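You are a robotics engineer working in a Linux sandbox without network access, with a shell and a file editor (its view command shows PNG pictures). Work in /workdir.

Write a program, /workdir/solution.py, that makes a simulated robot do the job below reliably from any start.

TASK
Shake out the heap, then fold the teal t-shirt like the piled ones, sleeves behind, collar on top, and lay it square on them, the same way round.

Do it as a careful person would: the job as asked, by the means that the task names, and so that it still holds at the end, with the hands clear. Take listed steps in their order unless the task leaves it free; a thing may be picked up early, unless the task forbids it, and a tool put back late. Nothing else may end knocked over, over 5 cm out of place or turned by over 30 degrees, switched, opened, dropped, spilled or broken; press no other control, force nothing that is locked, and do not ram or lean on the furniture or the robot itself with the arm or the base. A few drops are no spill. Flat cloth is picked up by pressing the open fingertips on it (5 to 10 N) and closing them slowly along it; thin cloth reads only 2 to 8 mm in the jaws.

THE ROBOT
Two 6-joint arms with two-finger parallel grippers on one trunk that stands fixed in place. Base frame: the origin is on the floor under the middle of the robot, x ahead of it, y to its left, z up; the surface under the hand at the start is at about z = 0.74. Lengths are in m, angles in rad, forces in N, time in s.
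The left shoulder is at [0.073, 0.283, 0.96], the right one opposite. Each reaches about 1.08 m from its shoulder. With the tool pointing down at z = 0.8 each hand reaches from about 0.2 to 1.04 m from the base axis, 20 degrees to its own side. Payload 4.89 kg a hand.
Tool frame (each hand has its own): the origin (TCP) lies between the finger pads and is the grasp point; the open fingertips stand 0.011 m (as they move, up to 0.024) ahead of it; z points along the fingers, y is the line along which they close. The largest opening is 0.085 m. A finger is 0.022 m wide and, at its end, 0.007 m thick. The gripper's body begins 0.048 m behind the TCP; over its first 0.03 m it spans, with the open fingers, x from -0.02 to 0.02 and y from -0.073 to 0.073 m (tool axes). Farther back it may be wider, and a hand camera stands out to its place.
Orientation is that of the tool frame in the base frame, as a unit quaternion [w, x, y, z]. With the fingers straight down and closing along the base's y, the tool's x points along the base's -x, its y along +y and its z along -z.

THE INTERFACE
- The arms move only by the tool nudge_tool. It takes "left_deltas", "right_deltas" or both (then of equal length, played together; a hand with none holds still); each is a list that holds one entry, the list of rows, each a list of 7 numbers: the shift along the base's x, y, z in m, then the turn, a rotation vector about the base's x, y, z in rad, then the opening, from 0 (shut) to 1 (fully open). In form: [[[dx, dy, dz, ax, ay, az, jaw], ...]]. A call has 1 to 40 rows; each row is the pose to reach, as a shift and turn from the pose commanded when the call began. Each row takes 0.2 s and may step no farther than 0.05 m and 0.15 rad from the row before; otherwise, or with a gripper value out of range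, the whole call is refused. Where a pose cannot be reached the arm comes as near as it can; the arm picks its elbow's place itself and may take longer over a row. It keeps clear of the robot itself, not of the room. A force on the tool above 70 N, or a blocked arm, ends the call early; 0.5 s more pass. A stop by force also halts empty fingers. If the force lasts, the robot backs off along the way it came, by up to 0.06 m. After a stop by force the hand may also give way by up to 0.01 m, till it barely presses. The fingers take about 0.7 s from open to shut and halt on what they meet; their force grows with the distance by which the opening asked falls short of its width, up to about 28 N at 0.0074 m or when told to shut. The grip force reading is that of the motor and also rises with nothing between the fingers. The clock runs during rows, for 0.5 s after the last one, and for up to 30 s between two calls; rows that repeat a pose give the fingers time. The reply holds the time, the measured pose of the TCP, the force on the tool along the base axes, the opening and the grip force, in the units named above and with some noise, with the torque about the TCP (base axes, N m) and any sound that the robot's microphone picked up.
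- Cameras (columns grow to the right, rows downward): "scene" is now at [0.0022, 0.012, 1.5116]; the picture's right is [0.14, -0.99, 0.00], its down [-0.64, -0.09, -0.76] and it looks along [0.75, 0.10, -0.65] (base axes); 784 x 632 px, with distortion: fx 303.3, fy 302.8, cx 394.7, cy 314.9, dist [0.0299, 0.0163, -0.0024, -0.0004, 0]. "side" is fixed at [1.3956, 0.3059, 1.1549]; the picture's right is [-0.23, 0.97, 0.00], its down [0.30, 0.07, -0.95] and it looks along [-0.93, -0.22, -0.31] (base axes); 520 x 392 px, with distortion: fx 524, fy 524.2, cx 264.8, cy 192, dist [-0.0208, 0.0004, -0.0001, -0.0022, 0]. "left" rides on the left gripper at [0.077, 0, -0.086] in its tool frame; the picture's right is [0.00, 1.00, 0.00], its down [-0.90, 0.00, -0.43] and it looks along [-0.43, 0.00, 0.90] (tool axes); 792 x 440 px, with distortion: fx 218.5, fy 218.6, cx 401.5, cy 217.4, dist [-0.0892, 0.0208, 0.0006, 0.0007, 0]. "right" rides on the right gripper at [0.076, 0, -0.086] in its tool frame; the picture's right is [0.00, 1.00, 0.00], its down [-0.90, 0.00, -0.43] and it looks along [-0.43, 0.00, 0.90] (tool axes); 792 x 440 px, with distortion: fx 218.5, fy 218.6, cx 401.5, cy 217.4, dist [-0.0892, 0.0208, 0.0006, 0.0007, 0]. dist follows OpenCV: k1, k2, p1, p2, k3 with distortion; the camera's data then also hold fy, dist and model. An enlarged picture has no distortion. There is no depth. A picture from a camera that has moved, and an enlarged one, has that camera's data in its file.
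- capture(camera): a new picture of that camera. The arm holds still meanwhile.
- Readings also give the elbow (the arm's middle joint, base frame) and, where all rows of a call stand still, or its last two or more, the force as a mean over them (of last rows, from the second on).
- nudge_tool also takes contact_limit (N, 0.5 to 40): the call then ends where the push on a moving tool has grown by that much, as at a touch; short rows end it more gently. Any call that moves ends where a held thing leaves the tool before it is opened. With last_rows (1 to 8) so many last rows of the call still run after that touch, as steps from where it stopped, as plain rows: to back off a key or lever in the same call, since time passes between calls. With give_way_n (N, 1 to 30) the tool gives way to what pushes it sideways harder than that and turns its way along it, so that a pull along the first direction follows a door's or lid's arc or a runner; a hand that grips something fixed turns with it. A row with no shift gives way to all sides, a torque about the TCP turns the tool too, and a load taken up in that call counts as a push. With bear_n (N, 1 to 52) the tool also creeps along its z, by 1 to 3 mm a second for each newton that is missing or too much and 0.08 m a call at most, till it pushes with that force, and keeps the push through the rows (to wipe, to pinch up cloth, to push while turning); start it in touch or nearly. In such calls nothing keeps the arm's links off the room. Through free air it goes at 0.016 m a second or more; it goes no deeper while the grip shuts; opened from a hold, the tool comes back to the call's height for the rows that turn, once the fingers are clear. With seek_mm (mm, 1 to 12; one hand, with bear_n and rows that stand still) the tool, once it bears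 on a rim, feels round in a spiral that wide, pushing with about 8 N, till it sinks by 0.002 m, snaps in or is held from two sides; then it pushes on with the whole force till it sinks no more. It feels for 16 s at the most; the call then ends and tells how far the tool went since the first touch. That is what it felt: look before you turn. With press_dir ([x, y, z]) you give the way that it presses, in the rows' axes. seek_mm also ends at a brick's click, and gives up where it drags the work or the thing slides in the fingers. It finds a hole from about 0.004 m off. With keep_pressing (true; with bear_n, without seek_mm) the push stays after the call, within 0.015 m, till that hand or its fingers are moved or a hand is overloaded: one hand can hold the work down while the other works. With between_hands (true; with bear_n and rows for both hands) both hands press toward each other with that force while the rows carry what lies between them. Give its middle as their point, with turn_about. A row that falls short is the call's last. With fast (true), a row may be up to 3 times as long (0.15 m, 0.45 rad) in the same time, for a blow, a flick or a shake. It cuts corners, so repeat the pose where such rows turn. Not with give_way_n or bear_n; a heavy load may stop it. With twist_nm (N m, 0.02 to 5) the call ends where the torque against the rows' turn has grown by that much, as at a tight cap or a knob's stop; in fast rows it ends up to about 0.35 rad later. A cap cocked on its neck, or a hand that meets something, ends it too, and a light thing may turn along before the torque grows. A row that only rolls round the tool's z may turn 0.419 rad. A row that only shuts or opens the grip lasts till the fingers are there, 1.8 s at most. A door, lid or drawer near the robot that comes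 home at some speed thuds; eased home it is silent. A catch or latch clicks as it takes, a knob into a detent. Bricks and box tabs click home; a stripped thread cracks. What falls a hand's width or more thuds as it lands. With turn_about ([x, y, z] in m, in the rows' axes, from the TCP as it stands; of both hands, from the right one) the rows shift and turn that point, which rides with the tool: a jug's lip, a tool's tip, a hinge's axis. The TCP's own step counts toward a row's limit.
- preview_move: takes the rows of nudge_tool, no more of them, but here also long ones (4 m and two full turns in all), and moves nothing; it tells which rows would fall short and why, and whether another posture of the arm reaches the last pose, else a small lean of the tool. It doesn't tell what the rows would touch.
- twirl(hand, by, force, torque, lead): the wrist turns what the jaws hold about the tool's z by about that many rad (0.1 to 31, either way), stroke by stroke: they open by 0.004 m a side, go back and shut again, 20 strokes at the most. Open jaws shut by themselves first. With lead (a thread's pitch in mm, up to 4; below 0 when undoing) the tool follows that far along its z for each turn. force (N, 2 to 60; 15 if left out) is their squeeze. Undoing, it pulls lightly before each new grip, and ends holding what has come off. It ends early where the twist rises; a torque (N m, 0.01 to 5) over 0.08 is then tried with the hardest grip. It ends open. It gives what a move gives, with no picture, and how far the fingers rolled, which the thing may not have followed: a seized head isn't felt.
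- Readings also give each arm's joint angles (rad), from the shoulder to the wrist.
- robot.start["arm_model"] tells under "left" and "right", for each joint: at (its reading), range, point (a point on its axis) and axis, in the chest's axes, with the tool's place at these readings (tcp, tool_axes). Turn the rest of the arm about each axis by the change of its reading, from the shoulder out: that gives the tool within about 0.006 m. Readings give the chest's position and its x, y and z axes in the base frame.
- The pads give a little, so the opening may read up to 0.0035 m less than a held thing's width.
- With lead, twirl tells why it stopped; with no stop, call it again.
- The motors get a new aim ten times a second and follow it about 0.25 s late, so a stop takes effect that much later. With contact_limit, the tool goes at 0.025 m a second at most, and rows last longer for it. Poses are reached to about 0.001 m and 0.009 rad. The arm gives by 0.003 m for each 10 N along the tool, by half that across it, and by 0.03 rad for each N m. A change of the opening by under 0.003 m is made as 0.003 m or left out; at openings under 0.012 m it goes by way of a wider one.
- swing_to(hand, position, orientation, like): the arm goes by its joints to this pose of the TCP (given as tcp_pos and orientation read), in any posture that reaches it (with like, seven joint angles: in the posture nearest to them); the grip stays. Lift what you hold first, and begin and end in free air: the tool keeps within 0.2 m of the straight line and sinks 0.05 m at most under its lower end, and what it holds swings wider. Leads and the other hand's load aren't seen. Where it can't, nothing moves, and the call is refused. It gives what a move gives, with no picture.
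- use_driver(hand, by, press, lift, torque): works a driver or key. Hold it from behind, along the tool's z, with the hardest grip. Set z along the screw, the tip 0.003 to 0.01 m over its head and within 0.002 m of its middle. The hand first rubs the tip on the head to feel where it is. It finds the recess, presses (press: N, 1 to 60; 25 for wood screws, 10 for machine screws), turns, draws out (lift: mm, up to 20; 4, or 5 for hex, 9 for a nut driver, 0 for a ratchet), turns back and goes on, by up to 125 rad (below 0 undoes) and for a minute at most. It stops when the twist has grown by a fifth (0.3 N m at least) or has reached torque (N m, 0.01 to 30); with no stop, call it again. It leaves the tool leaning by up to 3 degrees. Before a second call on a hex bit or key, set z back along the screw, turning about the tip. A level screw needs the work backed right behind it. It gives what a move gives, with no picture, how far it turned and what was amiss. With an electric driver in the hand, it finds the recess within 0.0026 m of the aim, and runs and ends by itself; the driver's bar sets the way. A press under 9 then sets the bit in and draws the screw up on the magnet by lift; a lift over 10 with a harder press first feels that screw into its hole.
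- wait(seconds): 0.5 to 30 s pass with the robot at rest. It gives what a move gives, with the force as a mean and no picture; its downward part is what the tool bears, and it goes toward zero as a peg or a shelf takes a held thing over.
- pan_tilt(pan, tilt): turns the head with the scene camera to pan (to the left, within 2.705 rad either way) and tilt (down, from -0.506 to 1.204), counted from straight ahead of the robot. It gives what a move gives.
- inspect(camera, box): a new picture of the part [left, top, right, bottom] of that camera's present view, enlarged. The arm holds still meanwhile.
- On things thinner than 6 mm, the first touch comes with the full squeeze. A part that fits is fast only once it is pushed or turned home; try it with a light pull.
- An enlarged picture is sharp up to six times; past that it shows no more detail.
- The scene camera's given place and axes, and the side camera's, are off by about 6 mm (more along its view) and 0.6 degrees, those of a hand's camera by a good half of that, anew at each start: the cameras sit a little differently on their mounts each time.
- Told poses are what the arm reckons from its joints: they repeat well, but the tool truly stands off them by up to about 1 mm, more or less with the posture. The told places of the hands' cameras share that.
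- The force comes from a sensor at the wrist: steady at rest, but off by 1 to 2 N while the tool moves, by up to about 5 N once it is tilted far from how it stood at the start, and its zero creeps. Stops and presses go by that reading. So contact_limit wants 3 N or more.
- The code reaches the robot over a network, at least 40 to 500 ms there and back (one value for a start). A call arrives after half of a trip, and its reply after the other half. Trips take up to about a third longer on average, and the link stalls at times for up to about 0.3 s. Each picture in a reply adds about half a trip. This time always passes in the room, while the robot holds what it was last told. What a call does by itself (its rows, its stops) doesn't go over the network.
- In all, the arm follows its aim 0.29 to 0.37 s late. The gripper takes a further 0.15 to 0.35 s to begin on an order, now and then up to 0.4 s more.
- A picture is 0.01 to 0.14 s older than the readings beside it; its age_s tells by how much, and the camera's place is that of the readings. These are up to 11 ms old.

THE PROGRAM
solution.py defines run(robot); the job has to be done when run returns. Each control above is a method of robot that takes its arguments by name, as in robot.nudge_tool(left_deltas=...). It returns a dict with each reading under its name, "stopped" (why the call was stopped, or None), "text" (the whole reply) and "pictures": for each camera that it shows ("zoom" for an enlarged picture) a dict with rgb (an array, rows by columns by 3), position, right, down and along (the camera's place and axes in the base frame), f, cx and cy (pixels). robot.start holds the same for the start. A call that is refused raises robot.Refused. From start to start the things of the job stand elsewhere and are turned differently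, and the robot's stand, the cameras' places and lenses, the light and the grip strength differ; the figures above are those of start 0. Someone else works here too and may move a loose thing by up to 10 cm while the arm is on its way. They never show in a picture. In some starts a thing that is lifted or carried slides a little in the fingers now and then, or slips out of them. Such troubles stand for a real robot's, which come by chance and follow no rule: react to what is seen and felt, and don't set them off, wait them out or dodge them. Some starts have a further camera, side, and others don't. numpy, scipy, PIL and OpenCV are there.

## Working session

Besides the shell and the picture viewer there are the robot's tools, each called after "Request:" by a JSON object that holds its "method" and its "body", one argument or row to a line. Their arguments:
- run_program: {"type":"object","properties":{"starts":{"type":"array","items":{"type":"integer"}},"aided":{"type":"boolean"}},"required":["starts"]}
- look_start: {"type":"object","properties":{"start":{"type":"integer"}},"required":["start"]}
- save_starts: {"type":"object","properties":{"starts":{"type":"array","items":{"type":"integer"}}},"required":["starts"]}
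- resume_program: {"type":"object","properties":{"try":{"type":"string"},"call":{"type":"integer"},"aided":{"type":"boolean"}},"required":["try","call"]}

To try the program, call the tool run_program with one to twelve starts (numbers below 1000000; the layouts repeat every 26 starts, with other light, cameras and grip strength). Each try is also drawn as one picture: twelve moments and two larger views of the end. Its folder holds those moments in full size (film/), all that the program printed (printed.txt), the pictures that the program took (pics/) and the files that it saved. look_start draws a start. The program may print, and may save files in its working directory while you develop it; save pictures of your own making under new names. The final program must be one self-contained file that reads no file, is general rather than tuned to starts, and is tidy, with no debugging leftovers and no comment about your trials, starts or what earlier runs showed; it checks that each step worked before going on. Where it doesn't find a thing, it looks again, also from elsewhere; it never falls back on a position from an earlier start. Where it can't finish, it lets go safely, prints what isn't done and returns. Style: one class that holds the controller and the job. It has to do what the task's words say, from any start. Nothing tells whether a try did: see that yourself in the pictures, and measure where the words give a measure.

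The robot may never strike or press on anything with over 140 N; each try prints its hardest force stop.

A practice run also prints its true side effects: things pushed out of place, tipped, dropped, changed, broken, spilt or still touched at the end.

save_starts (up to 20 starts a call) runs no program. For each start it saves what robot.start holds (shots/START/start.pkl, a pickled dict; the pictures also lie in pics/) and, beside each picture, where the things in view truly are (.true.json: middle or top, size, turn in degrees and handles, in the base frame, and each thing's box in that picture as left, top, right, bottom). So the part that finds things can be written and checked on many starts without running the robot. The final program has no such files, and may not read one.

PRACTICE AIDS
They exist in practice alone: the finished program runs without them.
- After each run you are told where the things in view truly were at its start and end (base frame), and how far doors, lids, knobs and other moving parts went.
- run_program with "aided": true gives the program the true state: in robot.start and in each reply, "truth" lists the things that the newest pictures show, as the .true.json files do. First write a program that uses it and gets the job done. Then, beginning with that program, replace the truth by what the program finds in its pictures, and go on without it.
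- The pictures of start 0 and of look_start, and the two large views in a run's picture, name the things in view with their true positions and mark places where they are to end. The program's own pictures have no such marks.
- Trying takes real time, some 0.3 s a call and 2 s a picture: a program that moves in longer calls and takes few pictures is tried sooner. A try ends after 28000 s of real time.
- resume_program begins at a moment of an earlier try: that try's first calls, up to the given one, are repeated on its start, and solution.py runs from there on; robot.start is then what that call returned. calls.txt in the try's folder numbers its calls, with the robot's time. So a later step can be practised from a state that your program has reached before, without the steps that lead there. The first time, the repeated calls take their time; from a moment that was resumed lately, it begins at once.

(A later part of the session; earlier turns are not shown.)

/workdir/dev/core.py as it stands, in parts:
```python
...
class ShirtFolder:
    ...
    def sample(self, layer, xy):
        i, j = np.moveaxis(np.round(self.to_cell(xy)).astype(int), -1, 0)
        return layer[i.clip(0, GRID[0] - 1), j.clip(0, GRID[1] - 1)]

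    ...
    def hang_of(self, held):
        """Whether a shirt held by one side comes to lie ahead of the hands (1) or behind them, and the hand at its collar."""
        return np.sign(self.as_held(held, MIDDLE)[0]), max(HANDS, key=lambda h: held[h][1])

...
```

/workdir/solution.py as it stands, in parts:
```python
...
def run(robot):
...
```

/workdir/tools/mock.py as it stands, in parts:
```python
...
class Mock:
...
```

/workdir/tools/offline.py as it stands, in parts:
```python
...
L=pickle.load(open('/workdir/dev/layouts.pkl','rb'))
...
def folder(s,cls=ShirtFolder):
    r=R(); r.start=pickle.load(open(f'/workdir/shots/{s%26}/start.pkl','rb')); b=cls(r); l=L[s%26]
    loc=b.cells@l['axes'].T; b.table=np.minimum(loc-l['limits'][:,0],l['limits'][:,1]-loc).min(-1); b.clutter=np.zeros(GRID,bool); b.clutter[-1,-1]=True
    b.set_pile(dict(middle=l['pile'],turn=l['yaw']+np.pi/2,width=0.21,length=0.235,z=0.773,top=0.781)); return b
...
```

View /workdir/view/a.png

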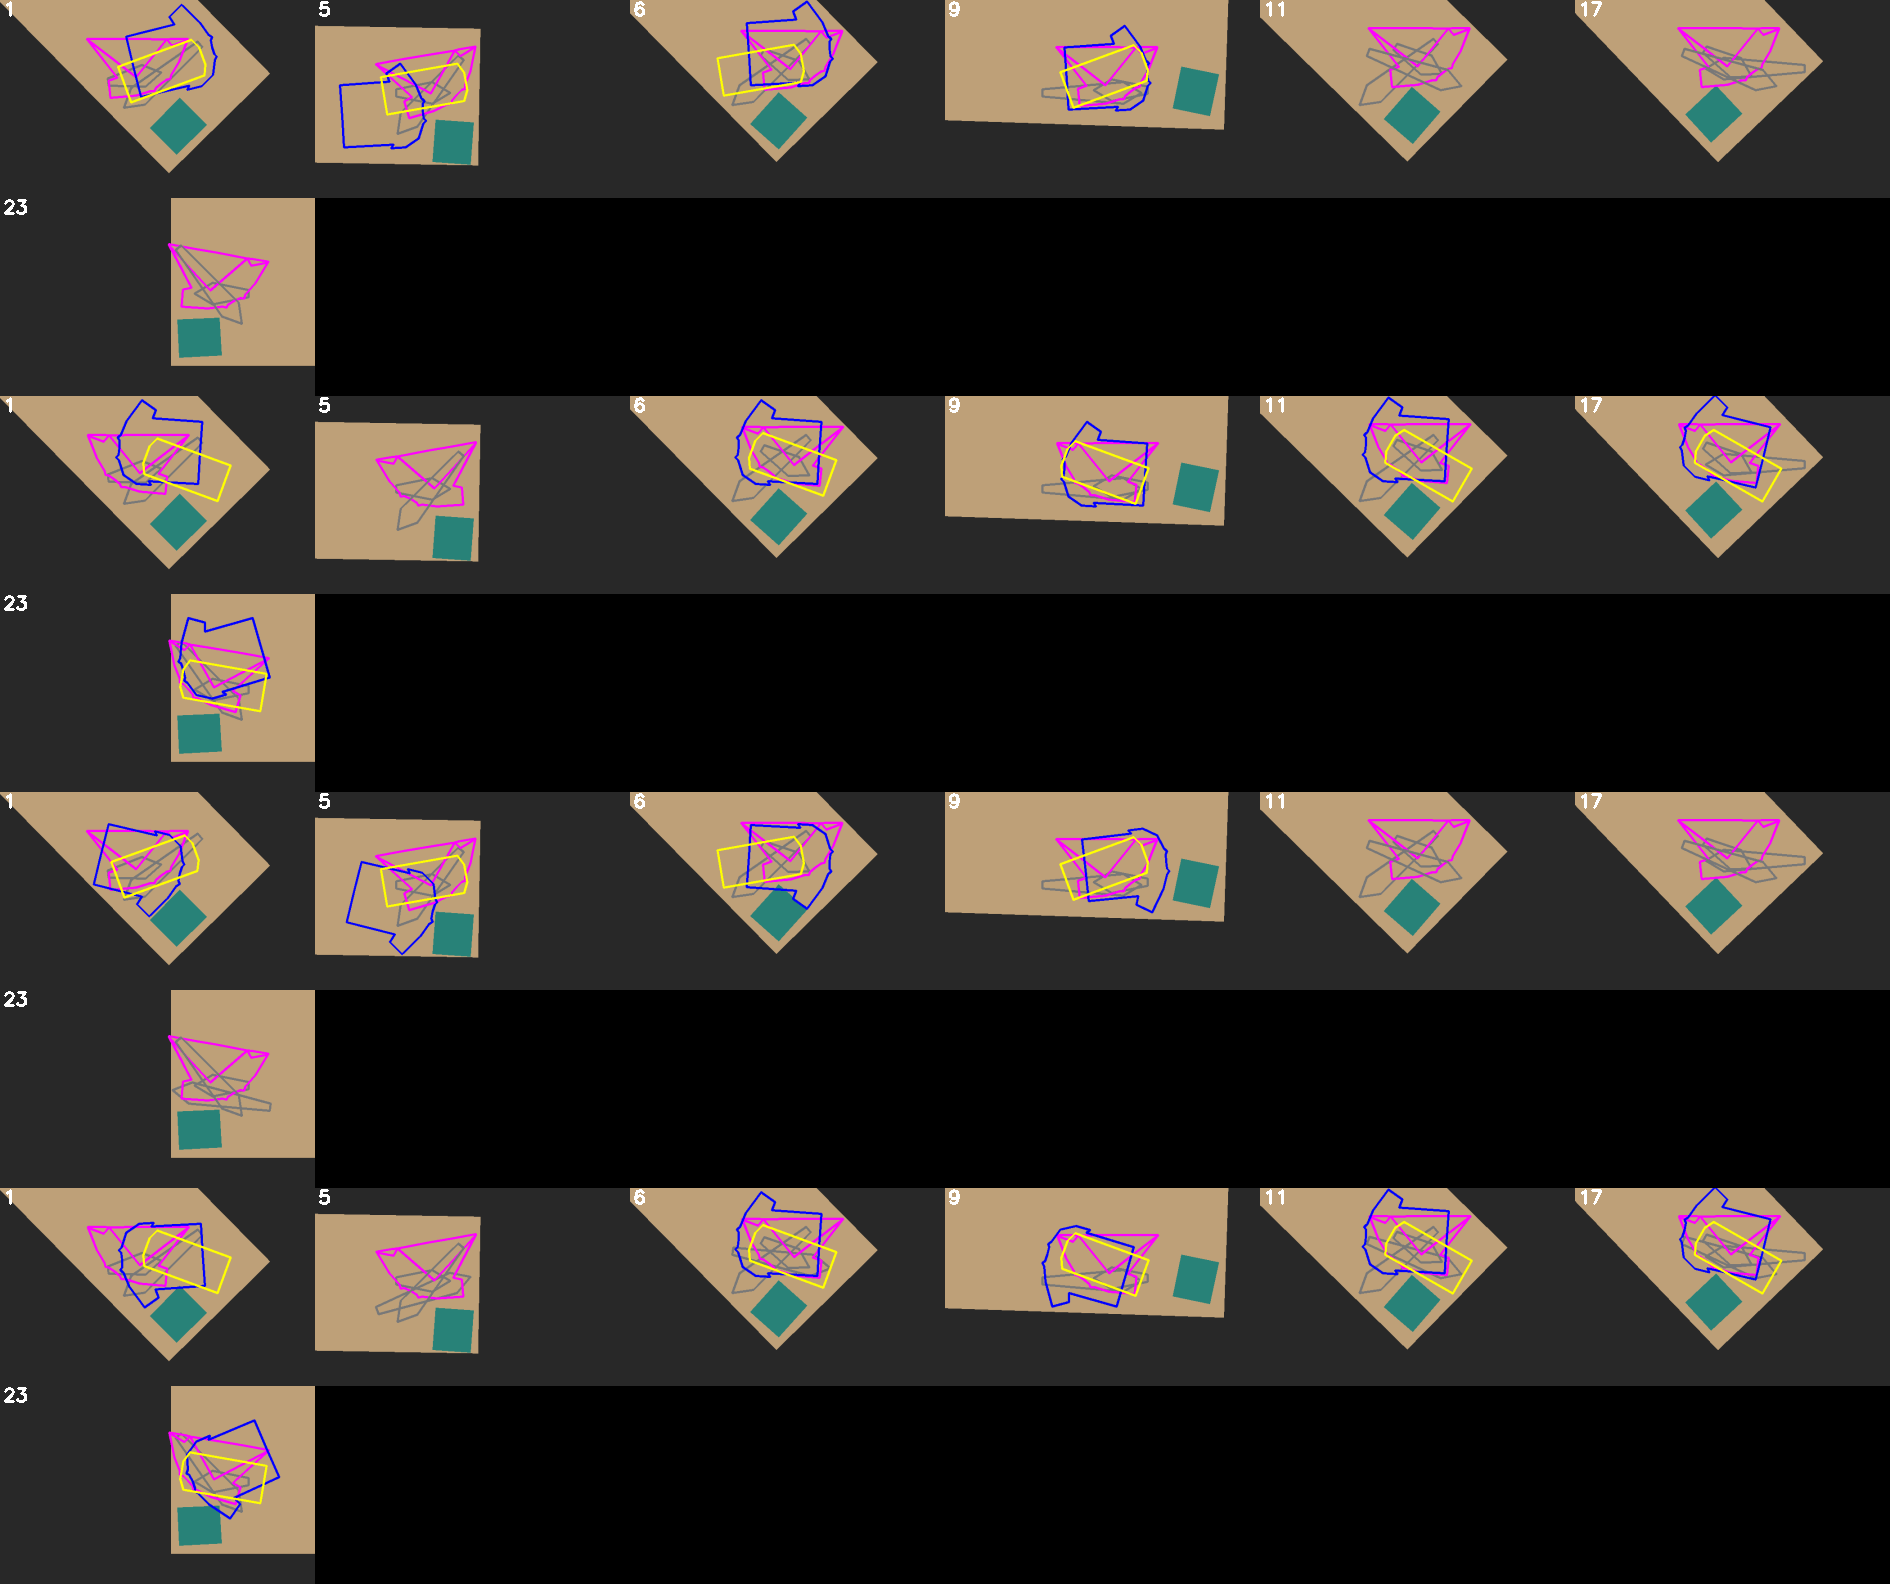

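```bash
cd /workdir/tools; sed -i 's/255\*(way>0),255\*(ch==.left.),255/255*int(way>0),255*int(ch=="left"),255/' t_sites.py; python t_sites.py 1 5 6 9 11 17 23 0
```

```text
1 way1 collar-l: 5 0.020 | way1 collar-r: 6 0.053 | way-1 collar-l: 4 0.008 | way-1 collar-r: 6 0.040
5 way1 collar-l: 0 -9.000 | way1 collar-r: 6 0.056 | way-1 collar-l: 0 -9.000 | way-1 collar-r: 6 0.044
6 way1 collar-l: 6 0.031 | way1 collar-r: 4 0.020 | way-1 collar-l: 5 0.009 | way-1 collar-r: 4 0.004
9 way1 collar-l: 6 0.078 | way1 collar-r: 6 0.078 | way-1 collar-l: 6 0.078 | way-1 collar-r: 6 0.077
11 way1 collar-l: 2 0.005 | way1 collar-r: 1 -0.002 | way-1 collar-l: 1 -0.008 | way-1 collar-r: 3 -0.001
17 way1 collar-l: 6 0.015 | way1 collar-r: 1 -0.003 | way-1 collar-l: 3 0.002 | way-1 collar-r: 0 -9.000
23 way1 collar-l: 6 0.036 | way1 collar-r: 0 -9.000 | way-1 collar-l: 6 0.021 | way-1 collar-r: 0 -9.000
0 way1 collar-l: 6 0.040 | way1 collar-r: 6 0.072 | way-1 collar-l: 6 0.033 | way-1 collar-r: 6 0.078
(530, 1680, 3)
```

View /workdir/view/a.png

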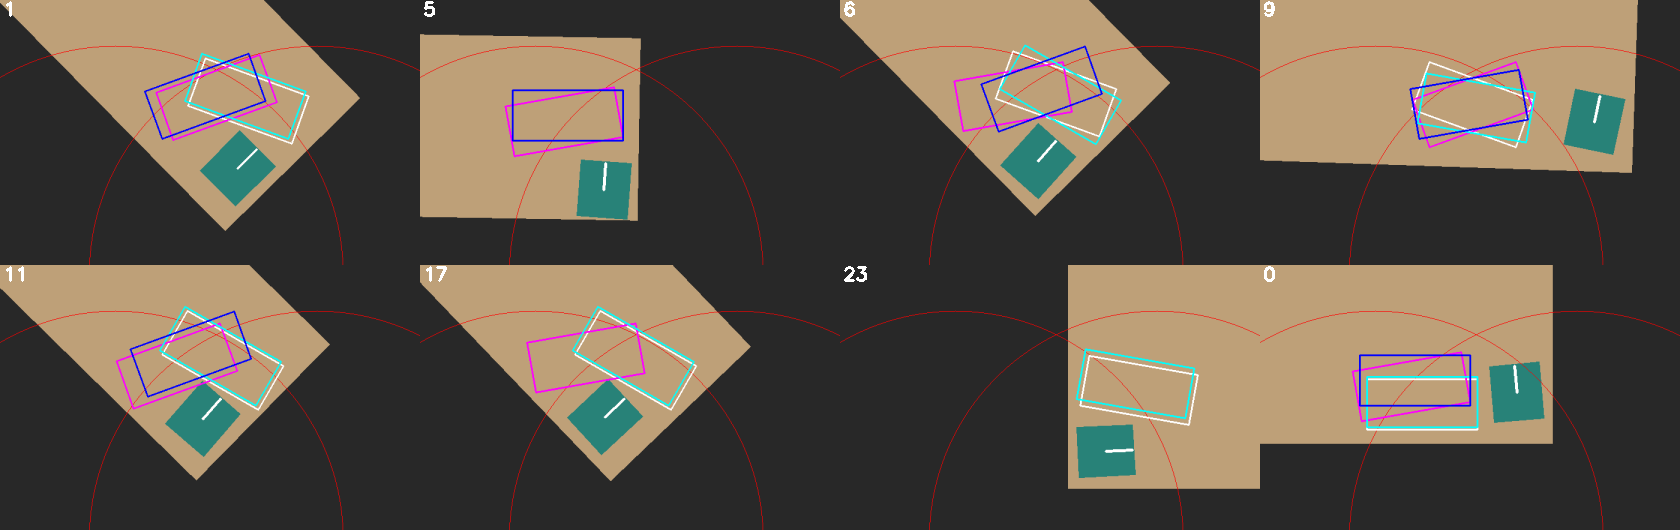

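```bash
cd /workdir/tools; cat > t_why.py <<'E'
from synth import *
class W(S):
    def spreadings(s,poses,held):
        o=s.sites; rec=[]
        def sites(*a,**k):
            r=o(*a,**k)
            if sys._getframe(1).f_code.co_name=='spreadings': print('  sites',s.hang_of(held),[(np.round(p,2).tolist(),round(t,2),round(m,3)) for p,t,m in r[:4]],sum(m>-0.015 for p,t,m in r))
            return r
        g=s.gap_on
        def gap(*a):
            r=g(*a)
            if sys._getframe(1).f_code.co_name=='spreadings': print('   gap',round(r,3),end='')
            return r
        s.sites=sites; s.gap_on=gap; r=list(islice(super().spreadings(poses,held),1)); del s.sites,s.gap_on; return iter(r)
    def plan_hold(s,grips,*a,**k):
        r=super().plan_hold(grips,*a,**k)
        if sys._getframe(1).f_code.co_name=='plan_spread': print(' hold',[np.round(g[0],2).tolist() for g in grips],len(r),[round(float(s.sample(s.off_pile,g[0])),3) for g in grips])
        return r
    def plan_spread(s,*a):
        r=super().plan_spread(*a); print('plan',bool(r)); raise KeyError
for n in map(int,sys.argv[1:]):
    print('==',n); b=folder(n,W); b.robot=Mock(n); b.troubles=(RuntimeError,Mock.Refused); b.heap=b.spot=L[n]['heap']; b.out=[]; b.drawn=[]; b.helds={}
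    try: b.run()
    except KeyError: pass
E
python t_why.py 11 17 23; BACK=1 python t_why.py 11 17; BACK=1 FLIP=1 python t_why.py 6 11 17
```

```text
== 11
 hold [[0.74, 0.07], [1.04, 0.28]] 0 [0.023, 0.384]
plan False
== 17
 hold [[0.74, 0.1], [1.04, 0.31]] 0 [0.023, 0.36]
plan False
== 23
 hold [[0.6, -0.21], [0.93, -0.05]] 1 [0.071, 0.412]
  sites (1.0, 'right') [([0.61, -0.32], 0.0, 0.041), ([0.64, -0.36], 0.17, 0.036), ([0.67, -0.4], 0.35, 0.034), ([0.6, -0.36], 0.0, 0.024)] 40
plan False
== 11
 hold [[0.74, 0.07], [1.04, 0.28]] 0 [0.023, 0.384]
plan False
== 17
 hold [[0.74, 0.1], [1.04, 0.31]] 0 [0.023, 0.36]
plan False
== 6
 hold [[0.72, -0.05], [1.02, -0.26]] 1 [0.111, 0.468]
  sites (-1.0, 'left') [([1.0, 0.06], -0.17, -0.011), ([1.0, 0.01], -0.17, -0.015), ([1.0, 0.1], -0.17, -0.016), ([0.98, 0.1], 0.0, -0.026)] 2
plan False
== 11
 hold [[0.74, -0.04], [1.04, -0.25]] 1 [0.078, 0.436]
  sites (-1.0, 'left') [([1.02, 0.07], -0.17, -0.022), ([1.02, 0.03], -0.17, -0.024), ([1.0, 0.09], 0.0, -0.035), ([1.02, -0.02], -0.17, -0.032)] 0
plan False
== 17
 hold [[0.74, -0.01], [1.04, -0.22]] 1 [0.099, 0.45]
  sites (-1.0, 'left') [([1.02, -0.11], 0.0, -0.025), ([1.0, -0.08], 0.17, -0.025), ([1.02, 0.07], -0.17, -0.027), ([0.97, -0.08], 0.35, -0.03)] 0
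plan False
```

```bash
cd /workdir; ls; ls runs | tail -30; wc -l dev/core.py solution.py; cat solution.py
```

```text
dev
pics
runs
shots
solution.py
start0
tools
view
005_start20
005_start22
005_start23
005_start3
005_start5
005_start9
006_start12
006_start14
006_start15
006_start18
006_start19
006_start20
006_start21
006_start22
006_start24
006_start25
006_start7
006_start8
007_start0
007_start10
007_start13
007_start17
007_start2
007_start20
007_start22
007_start23
007_start35
007_start5
007_start6
007_start9
 1240 dev/core.py
   54 solution.py
 1294 total
import sys
sys.path.insert(0, '/workdir/dev')
from dbg import *
LOW = dict(REVERSE=0.025, FAR=-0.002)
V = {0: dict(TILT=0.1), 5: dict(TILT=0.2), 6: dict(TILT=0.1, FLING=0.25, **LOW), 9: dict(TILT=0.1, FLING=0.3), 35: dict(TILT=0.2, FLING=0.3),
     17: dict(TILT=0.1), 23: dict(TILT=0.2, **LOW), 2: dict(TILT=0.0, FLING=0.3), 13: dict(TILT=0.2, FLING=0.3, **LOW), 20: dict(TILT=0.28),
     22: dict(TILT=0.1, **LOW), 10: dict(TILT=0.1, FLING=0.3)}
class Exp(Dbg):
    mode = None
    def is_neat(self, strip):
        neat = super().is_neat(strip); self.log('NEAT', neat)
        return neat or self.strips > 0 or not self.plan_refold(strip)
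    def stack(self, strip, plan):
        pile = self.pile; collar, top = heading(pile['turn']), pile['top'] - self.table_z
        fold = pile['middle'] - collar * (TOP_HALF / 2 - 0.031)
        if self.mode == 'fling':
            poses = plan[0]; line = self.line_on_pile(self.helds[id(poses)][1])
            legs = self.lift_both(poses, fold - 0.2 * collar, top + TOP_HALF + 0.06, line, 0.35, TOP_HALF + 0.11)
            self.span += 0.008
            far = max(d for d in np.arange(0, 0.24, 0.01) if all(self.solve(h, p)[0] > 0.005 for h, p in self.pair(fold + d * collar, top + TOP_HALF + 0.04, line).items()))
            self.log('far', far)
            legs += [({}, 0.2, 4), (self.pair(fold + far * collar, top + TOP_HALF + 0.05, line), 0.74), ({}, 0.74),
                     (self.pair(fold + collar * 0.05, top + 0.07, line), 0.74), ({}, 0.2), (self.pair(fold, top + 0.034, line), 0.12)]
            self.carry(poses, legs, pile['middle']); self.on_pile(strip); return True
        if self.mode == 'single':
            self.pile = dict(pile, middle=np.array([0.72, -0.17]), top=0.74)
            plan = self.plan_half_fold(strip, 0.004); self.pile = pile
            self.carry(*plan); self.look(self.spot, apart=0.13, height=0.33)
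            mask, motif = self.find_shirt(); box = self.box_of(mask, motif); self.note('packet', mask, [], motif, text=box, z=0.755)
            xy = box['middle'] - heading(box['turn']) * (box['length'] / 2 - 0.028)
            pose = self.pinch_pose('right', xy, box['turn'], 0.6, 0, 0.012)[1]
            self.pinch({'right': pose}); yaw = pose[3] + wrap(pile['turn'] - box['turn'])
            at = lambda p, z: {'right': self.aim('right', p, z, yaw)}
            self.move((at(xy, 0.35), 0.25), (at(fold + collar * TOP_HALF, top + TOP_HALF + 0.06), 0.3))
            self.note('hang', cameras=('side', 'scene'))
            self.move((at(fold + collar * (TOP_HALF - 0.025), top + TOP_HALF - 0.01), 0.15), (at(fold + collar * 0.04, top + 0.06), 0.18),
                      (at(fold + collar * 0.005, top + 0.034), 0.12), *self.release(at(fold + collar * 0.005, top + 0.034), 0.4))
            self.on_pile(strip); return True
        core.TIME_ALLOWED = 0
        return super().stack(strip, plan)
    def pinch_middle(self, xy, level):
        if core.TIME_ALLOWED == 0: raise KeyboardInterrupt
        return super().pinch_middle(xy, level)
def run(robot):
    d = Exp(robot); n = which_start(robot); d.mode = {9: 'single', 35: 'fling'}.get(n)
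    core.TIME_ALLOWED = 165
    for k, v in V[n].items(): setattr(core, k, v)
    d.log(V[n])
    try:
        d.run()
        if n in (2, 22, 6): d.let_go()
    except KeyboardInterrupt: pass
    except Exception:
        d.log(traceback.format_exc()); print(traceback.format_exc()[-600:])
```

```bash
cd /workdir; sed -n 1,420p dev/core.py
```

```text
"""Shakes out a heaped t-shirt, folds it like the piled ones and lays it on them."""

import re
from contextlib import suppress
from itertools import islice

import cv2
import numpy as np
from scipy import ndimage, optimize
from scipy.spatial.transform import Rotation

HANDS = ("left", "right")
OTHER = {"left": "right", "right": "left"}
SIDE = {"left": 1, "right": -1}
UP = np.array([0.0, 0.0, 1.0])
DOWN = Rotation.from_quat([0, 1, 0, 0])

# The map of the table: size of a cell, place of the first cell, number of cells along x and y.
CELL = 0.0025
ORIGIN = np.array([0.1, -1.1])
GRID = (540, 900)

# The flat t-shirt, from the middle of its neck: x to the side, y toward the collar.
SLEEVE = np.array([0.272, -0.108])
HEM = np.array([0.172, -0.45])
HALF_OUTLINE = np.array([(0, 0), (0.04, 0.002), (0.055, 0.012), (0.072, -0.003), (0.15, -0.032), SLEEVE,
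                         (0.222, -0.19), (0.175, -0.175), HEM, (0, HEM[1])])
OUTLINE = np.vstack([HALF_OUTLINE, HALF_OUTLINE[-2:0:-1] * [-1, 1]])
PRINT = np.array([0.0, -0.165])
MIDDLE = np.array([0.0, -0.2])

SPLAY = 0.17  # how far two hands that work close together lean apart
CORNER_JAW = 0.35  # narrow enough to pinch up only the top layer
FOLD_JAW = 0.6  # wide enough to pinch up all layers
SLEEVE_ROOT = 0.18  # from the middle of the shirt to where it is held for spreading
TILT = 0.04
FLING = 0.0
HALF_STRIP = 0.105  # from the middle of the shirt to its side folds
BULGE = 0.007  # how far a fold rolls out beyond the line where it was pinched
FAR = -0.009
REVERSE = 0.04
SLANT = 0.01
PULL = 0.015
WIPE = 0.0
INSET = 0.012
TOP_HALF = 0.244  # from the collar to the fold across the shirt
DRAG = 0.01
HALF_INSET = 0.02
HALF_TAUT = 0.008
TIME_ALLOWED = 600.0


def unit(v):
    v = np.asarray(v, float)
    return v / max(np.linalg.norm(v), 1e-9)


def heading(a):
    return np.array([np.cos(a), np.sin(a)])


def angle_of(v):
    return np.arctan2(v[1], v[0])


def across(v):
    return np.array([-v[1], v[0]])


def axes_at(a):
    return np.array([heading(a), across(heading(a))])


def wrap(a, period=2 * np.pi):
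    return (a + period / 2) % period - period / 2


def norm(v):
    return np.linalg.norm(v, axis=-1)


class ShirtFolder:
    """A pose is [x, y, z, yaw, lean x, lean y, jaw]; the lean is the fingers' tilt from straight down."""

    def __init__(self, robot):
        self.robot = robot
        self.state = robot.start
        self.table_z = 0.74
        self.jaw = {h: 1.0 for h in HANDS}
        self.arms = {h: self.read_arm(h) for h in HANDS}
        self.cells = np.stack(np.meshgrid(*map(np.arange, GRID), indexing="ij"), -1) * CELL + ORIGIN
        self.pattern = self.signed_distance(self.fill(OUTLINE + self.cells[GRID[0] // 2, GRID[1] // 2]))
        self.pictures = {}
        self.troubles = (RuntimeError, robot.Refused)
        self.chance = np.random.default_rng(0)
        self.pile = None
        self.grabs = 0
        self.opened = 0.0
        self.spreads = 0
        self.refolds = 0
        self.strips = 0
        self.held_side = 0
        self.far_error = 0.0

    # ------------------------------------------------------------------ the arms

    def read_arm(self, hand):
        model = self.state["arm_model"][hand]
        point = np.array(model["point"])
        normal = np.array(model["axis"][1])

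        def span(a, b):
            d = point[b] - point[a]
            return norm(d - normal * (d @ normal))

        return dict(base=point[0] + self.state["chest position"], upper=span(1, 3), fore=span(3, 4),
                    offset=(point[5] - point[0]) @ normal, wrist=abs((point[6] - point[5]) @ model["axis"][5]),
                    tool=abs((model["tcp"] - point[5]) @ model["axis"][6]))

    @staticmethod
    def rotation(pose):
        return Rotation.from_rotvec([pose[5], -pose[4], 0]) * Rotation.from_rotvec([0, 0, pose[3]]) * DOWN

    def bearing(self, hand, xy):
        """The direction in which the arm points when its hand is over xy."""
        arm = self.arms[hand]
        d = np.asarray(xy)[:2] - arm["base"][:2]
        return angle_of(d) - np.arcsin(np.clip(arm["offset"] / max(norm(d), 1e-6), -1, 1))

    def pose(self, hand):
        w, x, y, z = self.state[hand + "_orientation"]
        turn = Rotation.from_quat([x, y, z, w])
        axis = turn.apply(UP)
        lean = unit(axis[:2]) * np.arccos(np.clip(-axis[2], -1, 1))
        yaw = (Rotation.from_rotvec([lean[1], -lean[0], 0]).inv() * turn * DOWN.inv()).as_rotvec()[2]
        position = np.array(self.state[hand + "_tcp_pos"])
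        ahead = self.bearing(hand, position - axis * self.arms[hand]["tool"])
        return np.array([*position, ahead + wrap(yaw - ahead), *lean, self.jaw[hand]])

    def solve(self, hand, pose):
        """The reach to spare at a pose (below 0 if there is none), and balls that fill the arm's links."""
        arm = self.arms[hand]
        tx, ty, tz = self.rotation(pose).as_matrix().T
        tcp, base, upper, fore = pose[:3], arm["base"], arm["upper"], arm["fore"]
        flange = tcp - arm["tool"] * tz
        ahead = self.bearing(hand, flange)
        radial = np.append(heading(ahead), 0)
        normal = np.array([-radial[1], radial[0], 0])
        side = normal * arm["offset"]
        link = unit(np.cross(tz, normal))
        wrist = flange - arm["wrist"] * link - side
        out, high = (wrist - base) @ radial, (wrist - base)[2]
        length = np.hypot(out, high)
        bend = np.arccos(np.clip((upper ** 2 + length ** 2 - fore ** 2) / (2 * upper * length), -1, 1))
        rise = np.arctan2(high, out) + bend
        elbow = base + upper * (np.cos(rise) * radial + np.sin(rise) * UP)
        roll = np.arctan2(np.cross(link, tx) @ tz, -link @ tx)
        spare = min(upper + fore - 0.012 - length, out - 0.12, 0.92 - abs(tz @ normal),
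                    2.98 - max(abs(roll), abs(pose[3] - ahead)))
        spread = (0.03 + 0.025 * pose[6]) * ty
        tips = (0.004 + 0.0425 * pose[6]) * ty
        links = [(base, base + 1.25 * side, 0.07), (base + side, elbow + side, 0.062),
                 (elbow + 1.25 * side, elbow, 0.07), (elbow, wrist, 0.052),
                 (wrist - 0.1 * side, wrist + side, 0.05), (wrist + side - 0.02 * link, flange, 0.05),
                 (flange - 0.015 * tz, tcp - 0.088 * tz, 0.044),
                 (tcp - 0.08 * tz, tcp + 0.077 * tx - 0.086 * tz, 0.025)]
        for sign in (1, -1):
            links += [(tcp - 0.1 * tz + 0.4 * sign * spread, tcp - 0.05 * tz + sign * spread, 0.024),
                      (tcp - 0.04 * tz + sign * tips, tcp + 0.005 * tz + sign * tips, 0.014)]
        a, b, radius = map(np.array, zip(*links))
        centres = a[:, None] + np.linspace(0, 1, 8)[:, None] * (b - a)[:, None]
        return spare, np.c_[centres.reshape(-1, 3), np.repeat(radius, 8)]

    def clearance(self, poses):
        """The gap between the two arms; a hand without a pose is taken where it is."""
        a, b = (self.solve(h, poses[h] if h in poses else self.pose(h))[1] for h in HANDS)
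        return (norm(a[:, None, :3] - b[None, :, :3]) - a[:, None, 3] - b[None, :, 3]).min()

    def aim(self, hand, xy, height, yaw=None, lean=(0, 0), jaw=None):
        """A pose at a height over the table, leaning outward by as much more as the arm's reach needs."""
        ahead = self.bearing(hand, xy)
        yaw = ahead if yaw is None else np.clip(yaw, ahead - 2.85, ahead + 2.85)
        outward = unit(xy - self.arms[hand]["base"][:2])
        jaw = self.jaw[hand] if jaw is None else jaw
        best = None
        for more in np.arange(0, min(1.35, 0.6 + 4 * height) - outward @ lean, 0.05).tolist() or [0]:
            pose = np.array([*xy, self.table_z + height, yaw, *(lean + outward * more), jaw])
            spare = self.solve(hand, pose)[0]
            if spare > 0.005:
                return pose
            if best is None or spare > best[0] + 1e-3:
                best = spare, pose
        return best[1]

    @staticmethod
    def raised(pose, by, jaw=None):
        return np.array([pose[0], pose[1], pose[2] + by, *pose[3:6], pose[6] if jaw is None else jaw])

    # -------------------------------------------------------------------- moving

    def call(self, name, **arguments):
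        reply = getattr(self.robot, name)(**arguments)
        if "left_tcp_pos" in reply:
            self.state = reply
        return reply

    def route(self, legs, start=None):
        """Turns legs (goals by hand, speed in m/s, least number of rows) into one pose a row for each hand."""
        here = dict(start or {h: self.pose(h) for h in HANDS if any(h in leg[0] for leg in legs)})
        paths = {h: [] for h in here}
        for goals, speed, *least in legs:
            steps = {h: goals[h] - here[h] if h in goals else np.zeros(7) for h in here}
            rate = np.clip(speed * 0.56, 0.12, 0.38)
            rows = max(max(norm(d[:3]) / (0.2 * speed), norm(d[3:6]) / rate) for d in steps.values())
            rows = max(int(np.ceil(rows - 1e-6)), 1, *least)
            for h, step in steps.items():
                paths[h] += [here[h] + step * (k + 1) / rows for k in range(rows)]
                here[h] = here[h] + step
        return paths

    def gap_on(self, legs, start=None):
        """The least gap between the arms along the legs."""
        paths = self.route([(leg[0], 0.6) for leg in legs], start)
        return min(self.clearance(dict(zip(paths, poses))) for poses in zip(*paths.values()))

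    def transit(self, goals):
        """Legs that take empty hands to their goals; one after the other, or by a wider way, if the arms would meet."""
        ways = [[goals]]
        for hand in goals if len(goals) == 2 else ():
            other = OTHER[hand]
            ways += [[{hand: goals[hand]}, goals], [{other: self.aside(other, goals[hand])}, {hand: goals[hand]}, goals]]
        ways = [[(poses, 0.6, 2) for poses in way] for way in ways]
        enough = min(0.03, self.clearance(goals) - 0.008)
        return next((way for way in ways if self.gap_on(way) > enough), None) or max(ways, key=self.gap_on)

    def move(self, *legs, **options):
        """Plays the legs; raises RuntimeError if the robot stops them unasked or stays well short of them."""
        if any(leg[1] > 0.22 for leg in legs):
            options["fast"] = True
        paths = {hand: np.array(path) for hand, path in self.route(legs).items()}
        done, count = 0, max(map(len, paths.values()))
        while done < count:
            for hand, path in paths.items():
                start = self.pose(hand)
                rows, turn = [], np.zeros(3)
                for pose in path[done:done + 40]:
                    short = (self.rotation(pose) * self.rotation(start).inv()).as_rotvec()
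                    turn = min((short, short - 2 * np.pi * unit(short)), key=lambda t: norm(t - turn))
                    rows.append(np.r_[pose[:3] - start[:3], turn, np.clip(pose[6], 0, 1)].tolist())
                options[hand + "_deltas"] = [rows]
            reply = self.call("nudge_tool", **options)
            cut = re.search(r"row (\d+)", reply["text"]) if reply["stopped"] or "out of reach" in reply["text"] else None
            done += int(cut[1]) if cut else len(rows)
            self.jaw.update({hand: path[done - 1, 6] for hand, path in paths.items()})
            if reply["stopped"]:
                if "contact_limit" in options:
                    return
                raise RuntimeError(reply["stopped"])
            if cut:
                if max(norm(self.pose(hand)[:3] - path[done - 1, :3]) for hand, path in paths.items()) > 0.04:
                    raise RuntimeError("a hand could not reach its place")
                return self.move(*[({h: p[k] for h, p in paths.items()}, 0.7 if "fast" in options else 0.22) for k in range(done, count)],
                                 **{k: v for k, v in options.items() if "deltas" not in k}) if done < count else None

    # ------------------------------------------------------------------- the map

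    @staticmethod
    def to_cell(xy):
        return (np.asarray(xy)[..., :2] - ORIGIN) / CELL

    def sample(self, layer, xy):
        i, j = np.moveaxis(np.round(self.to_cell(xy)).astype(int), -1, 0)
        return layer[i.clip(0, GRID[0] - 1), j.clip(0, GRID[1] - 1)]

    def fill(self, polygon):
        mask = np.zeros(GRID, np.uint8)
        cv2.fillPoly(mask, [np.round(self.to_cell(polygon)[:, ::-1] * 8).astype(np.int32)], 1, shift=3)
        return mask > 0

    @staticmethod
    def distance_from(mask):
        return cv2.distanceTransform((~mask).astype(np.uint8), cv2.DIST_L2, 5) * CELL

    def signed_distance(self, mask):
        return self.distance_from(mask) - self.distance_from(~mask) + np.where(mask, CELL / 2, -CELL / 2)

    @staticmethod
    def morph(mask, operation, size):
        return cv2.morphologyEx(mask.astype(np.uint8), operation,
                                cv2.getStructuringElement(cv2.MORPH_ELLIPSE, (size, size))) > 0

    @staticmethod
    def blobs(mask, least):
        """The connected parts of a mask that have at least this area, holes filled, the largest first."""
        outlines = cv2.findContours(mask.astype(np.uint8), cv2.RETR_EXTERNAL, cv2.CHAIN_APPROX_NONE)[0]
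        return [cv2.drawContours(np.zeros(GRID, np.uint8), [o], -1, 1, -1) > 0
                for o in sorted(outlines, key=cv2.contourArea, reverse=True) if cv2.contourArea(o) * CELL ** 2 >= least]

    @staticmethod
    def rim(mask):
        outlines = cv2.findContours(mask.astype(np.uint8), cv2.RETR_EXTERNAL, cv2.CHAIN_APPROX_NONE)[0]
        return max(outlines, key=len)[:, 0, ::-1] * CELL + ORIGIN

    def hull(self, mask):
        return self.fill(cv2.convexHull(self.rim(mask).astype(np.float32))[:, 0])

    # -------------------------------------------------------------------- seeing

    @staticmethod
    def project(picture, points):
        d = points - picture["position"]
        depth = d @ picture["along"]
        safe = np.maximum(depth, 0.005)
        x, y = d @ picture["right"] / safe, d @ picture["down"] / safe
        k1, k2, p1, p2, k3 = picture.get("dist", np.zeros(5))
        r2 = np.minimum(x * x + y * y, 5.0)
        gain = 1 + r2 * (k1 + r2 * (k2 + r2 * k3))
        u = x * gain + 2 * p1 * x * y + p2 * (r2 + 2 * x * x)
        v = y * gain + 2 * p2 * x * y + p1 * (r2 + 2 * y * y)
        return picture["f"] * u + picture["cx"], picture.get("fy", picture["f"]) * v + picture["cy"], depth

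    def photo(self, camera):
        return self.with_arms(self.call("capture", camera=camera)["pictures"][camera])

    def with_arms(self, picture):
        """Adds to a picture the mask of what the arms hide in it."""
        hidden = np.zeros(picture["rgb"].shape[:2], np.uint8)
        cos, sin = heading(np.linspace(0, 2 * np.pi, 12, endpoint=False))[..., None]
        balls = np.vstack([self.solve(h, self.pose(h))[1] for h in HANDS])
        sight = balls[:, :3] - picture["position"]
        a = np.cross(sight, [0.3, 0.5, 0.8])
        b = np.cross(sight, a)
        rings = cos * (a / (norm(a)[:, None] + 1e-9))[:, None] + sin * (b / (norm(b)[:, None] + 1e-9))[:, None]
        spots = np.stack(self.project(picture, balls[:, None, :3] + 1.15 * balls[:, None, 3:] * rings), -1)
        for link, distance in zip(spots.reshape(-1, 8, 12, 3), norm(sight).reshape(-1, 8)):
            for k in range(7 if distance.min() > 0.03 else 0):
                outline = link[k:k + 2].reshape(-1, 3)
                outline = outline[outline[:, 2] > 0.006, :2].clip(-3000, 3000).astype(np.int32)
                if len(outline) > 2:
                    cv2.fillConvexPoly(hidden, cv2.convexHull(outline), 1)
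        return dict(picture, hidden=cv2.dilate(hidden, np.ones((7, 7), np.uint8)))

    def from_above(self, picture, z):
        """The picture laid on the level z: its colours in the map's cells, and which cells it shows."""
        nodes = self.cells[::4, ::4] + 1.5 * CELL
        fields = self.project(picture, np.dstack([nodes, np.full(nodes.shape[:2], z)]))
        u, v, depth = (cv2.resize(f.astype(np.float32), GRID[::-1]) for f in fields)
        colours = cv2.remap(picture["rgb"], u, v, cv2.INTER_LINEAR)
        hidden = cv2.remap(picture["hidden"], u, v, cv2.INTER_NEAREST, borderValue=1)
        return cv2.GaussianBlur(colours.astype(np.float32), (0, 0), 0.7), (hidden == 0) & (depth > 0.02)

    @staticmethod
    def is_teal(colours):
        r, g, b = np.moveaxis(colours + 1, -1, 0)
        return (g > 1.12 * r + 1) & (b > 0.85 * r + 1) & (g > 0.97 * b)

    def chart(self, z):
        """Where the newest pictures show teal cloth on the level z, and where the red band of its print."""
        shown, bare, teal, red = (np.zeros(GRID, bool) for _ in range(4))
        for camera, picture in self.pictures.items():
            colours, seen = self.from_above(picture, z)
            if camera == "scene":
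                seen &= ~shown
            cloth = seen & self.is_teal(colours)
            lit = seen & ~cloth & (colours[..., 0] > 35)
            near = lit & (self.distance_from(self.morph(cloth, cv2.MORPH_OPEN, 7)) < 0.1)
            if near.sum() > 200:
                redness = colours[..., 0] / (colours[..., 1] + 1)
                red |= near & (redness > 1.17 * np.median(redness[near]))
            bare |= lit
            teal |= cloth
            shown |= seen
        return self.morph(self.morph(teal & ~bare, cv2.MORPH_OPEN, 3), cv2.MORPH_CLOSE, 3), red

    def print_in(self, outline, teal, red):
        """The gaps in the teal inside an outline that are the print: enclosed by cloth, or with the red band."""
        gaps, count = ndimage.label(self.morph(outline & ~teal, cv2.MORPH_OPEN, 3))
        inner = self.morph(outline, cv2.MORPH_ERODE, 3)
        labels = np.arange(1, count + 1)
        size, banded, exposed = (ndimage.sum_labels(m, gaps, labels) for m in (gaps > 0, red, ~inner))
        return np.isin(gaps, labels[(size > 30) & ((banded > 12) | (exposed == 0))])

    def lookout(self, hand, spot, height):
        """A pose from which the hand's camera looks down on a spot."""
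        base = self.arms[hand]["base"][:2]
        spot = base + unit(spot - base) * max(norm(spot - base), 0.36)
        for back in np.arange(0, 1.0, 0.02):
            xy = spot + unit(base - spot) * back
            lean = unit(spot - xy) * min(0.7, 0.8 * np.arctan2(back, height))
            pose = np.array([*xy, self.table_z + height, self.bearing(hand, xy), *lean, 1.0])
            if self.solve(hand, pose)[0] > 0.01:
                break
        return pose

    def aside(self, hand, *poses):
        """A pose for an idle hand that keeps it clear of these poses of the other one."""
        for turn in np.arange(-0.2, 1.3, 0.15):
            pose = self.lookout(hand, self.arms[hand]["base"][:2] + 0.55 * heading(SIDE[hand] * turn), 0.4)
            if min(self.clearance({hand: pose, OTHER[hand]: p}) for p in poses) > 0.12:
                break
        return pose

    def look(self, spot, hands=HANDS, apart=0.15, height=0.4):
        """Brings the free hands over a spot and takes pictures with their cameras and the head's."""
        side = across(unit(spot))
        for more in np.arange(0, 0.5, 0.03):
            poses = {h: self.lookout(h, spot + side * SIDE[h] * (apart + more), height) for h in hands}
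            if self.clearance(poses) > 0.05:
                break
        self.move(*self.transit(poses))
        self.pictures = {camera: self.photo(camera) for camera in (*hands, "scene")}

    # ----------------------------------------------------------- table and pile

    def find_table(self, picture, things):
        """Grows a rectangle from the things on the table out to where the wood ends; maps the free wood."""
        colours, seen = self.from_above(picture, self.table_z)
        gap = self.distance_from(things)
        seen &= gap > 0.015
        tone = np.log(cv2.GaussianBlur(colours, (0, 0), 0.8) + 8)
```

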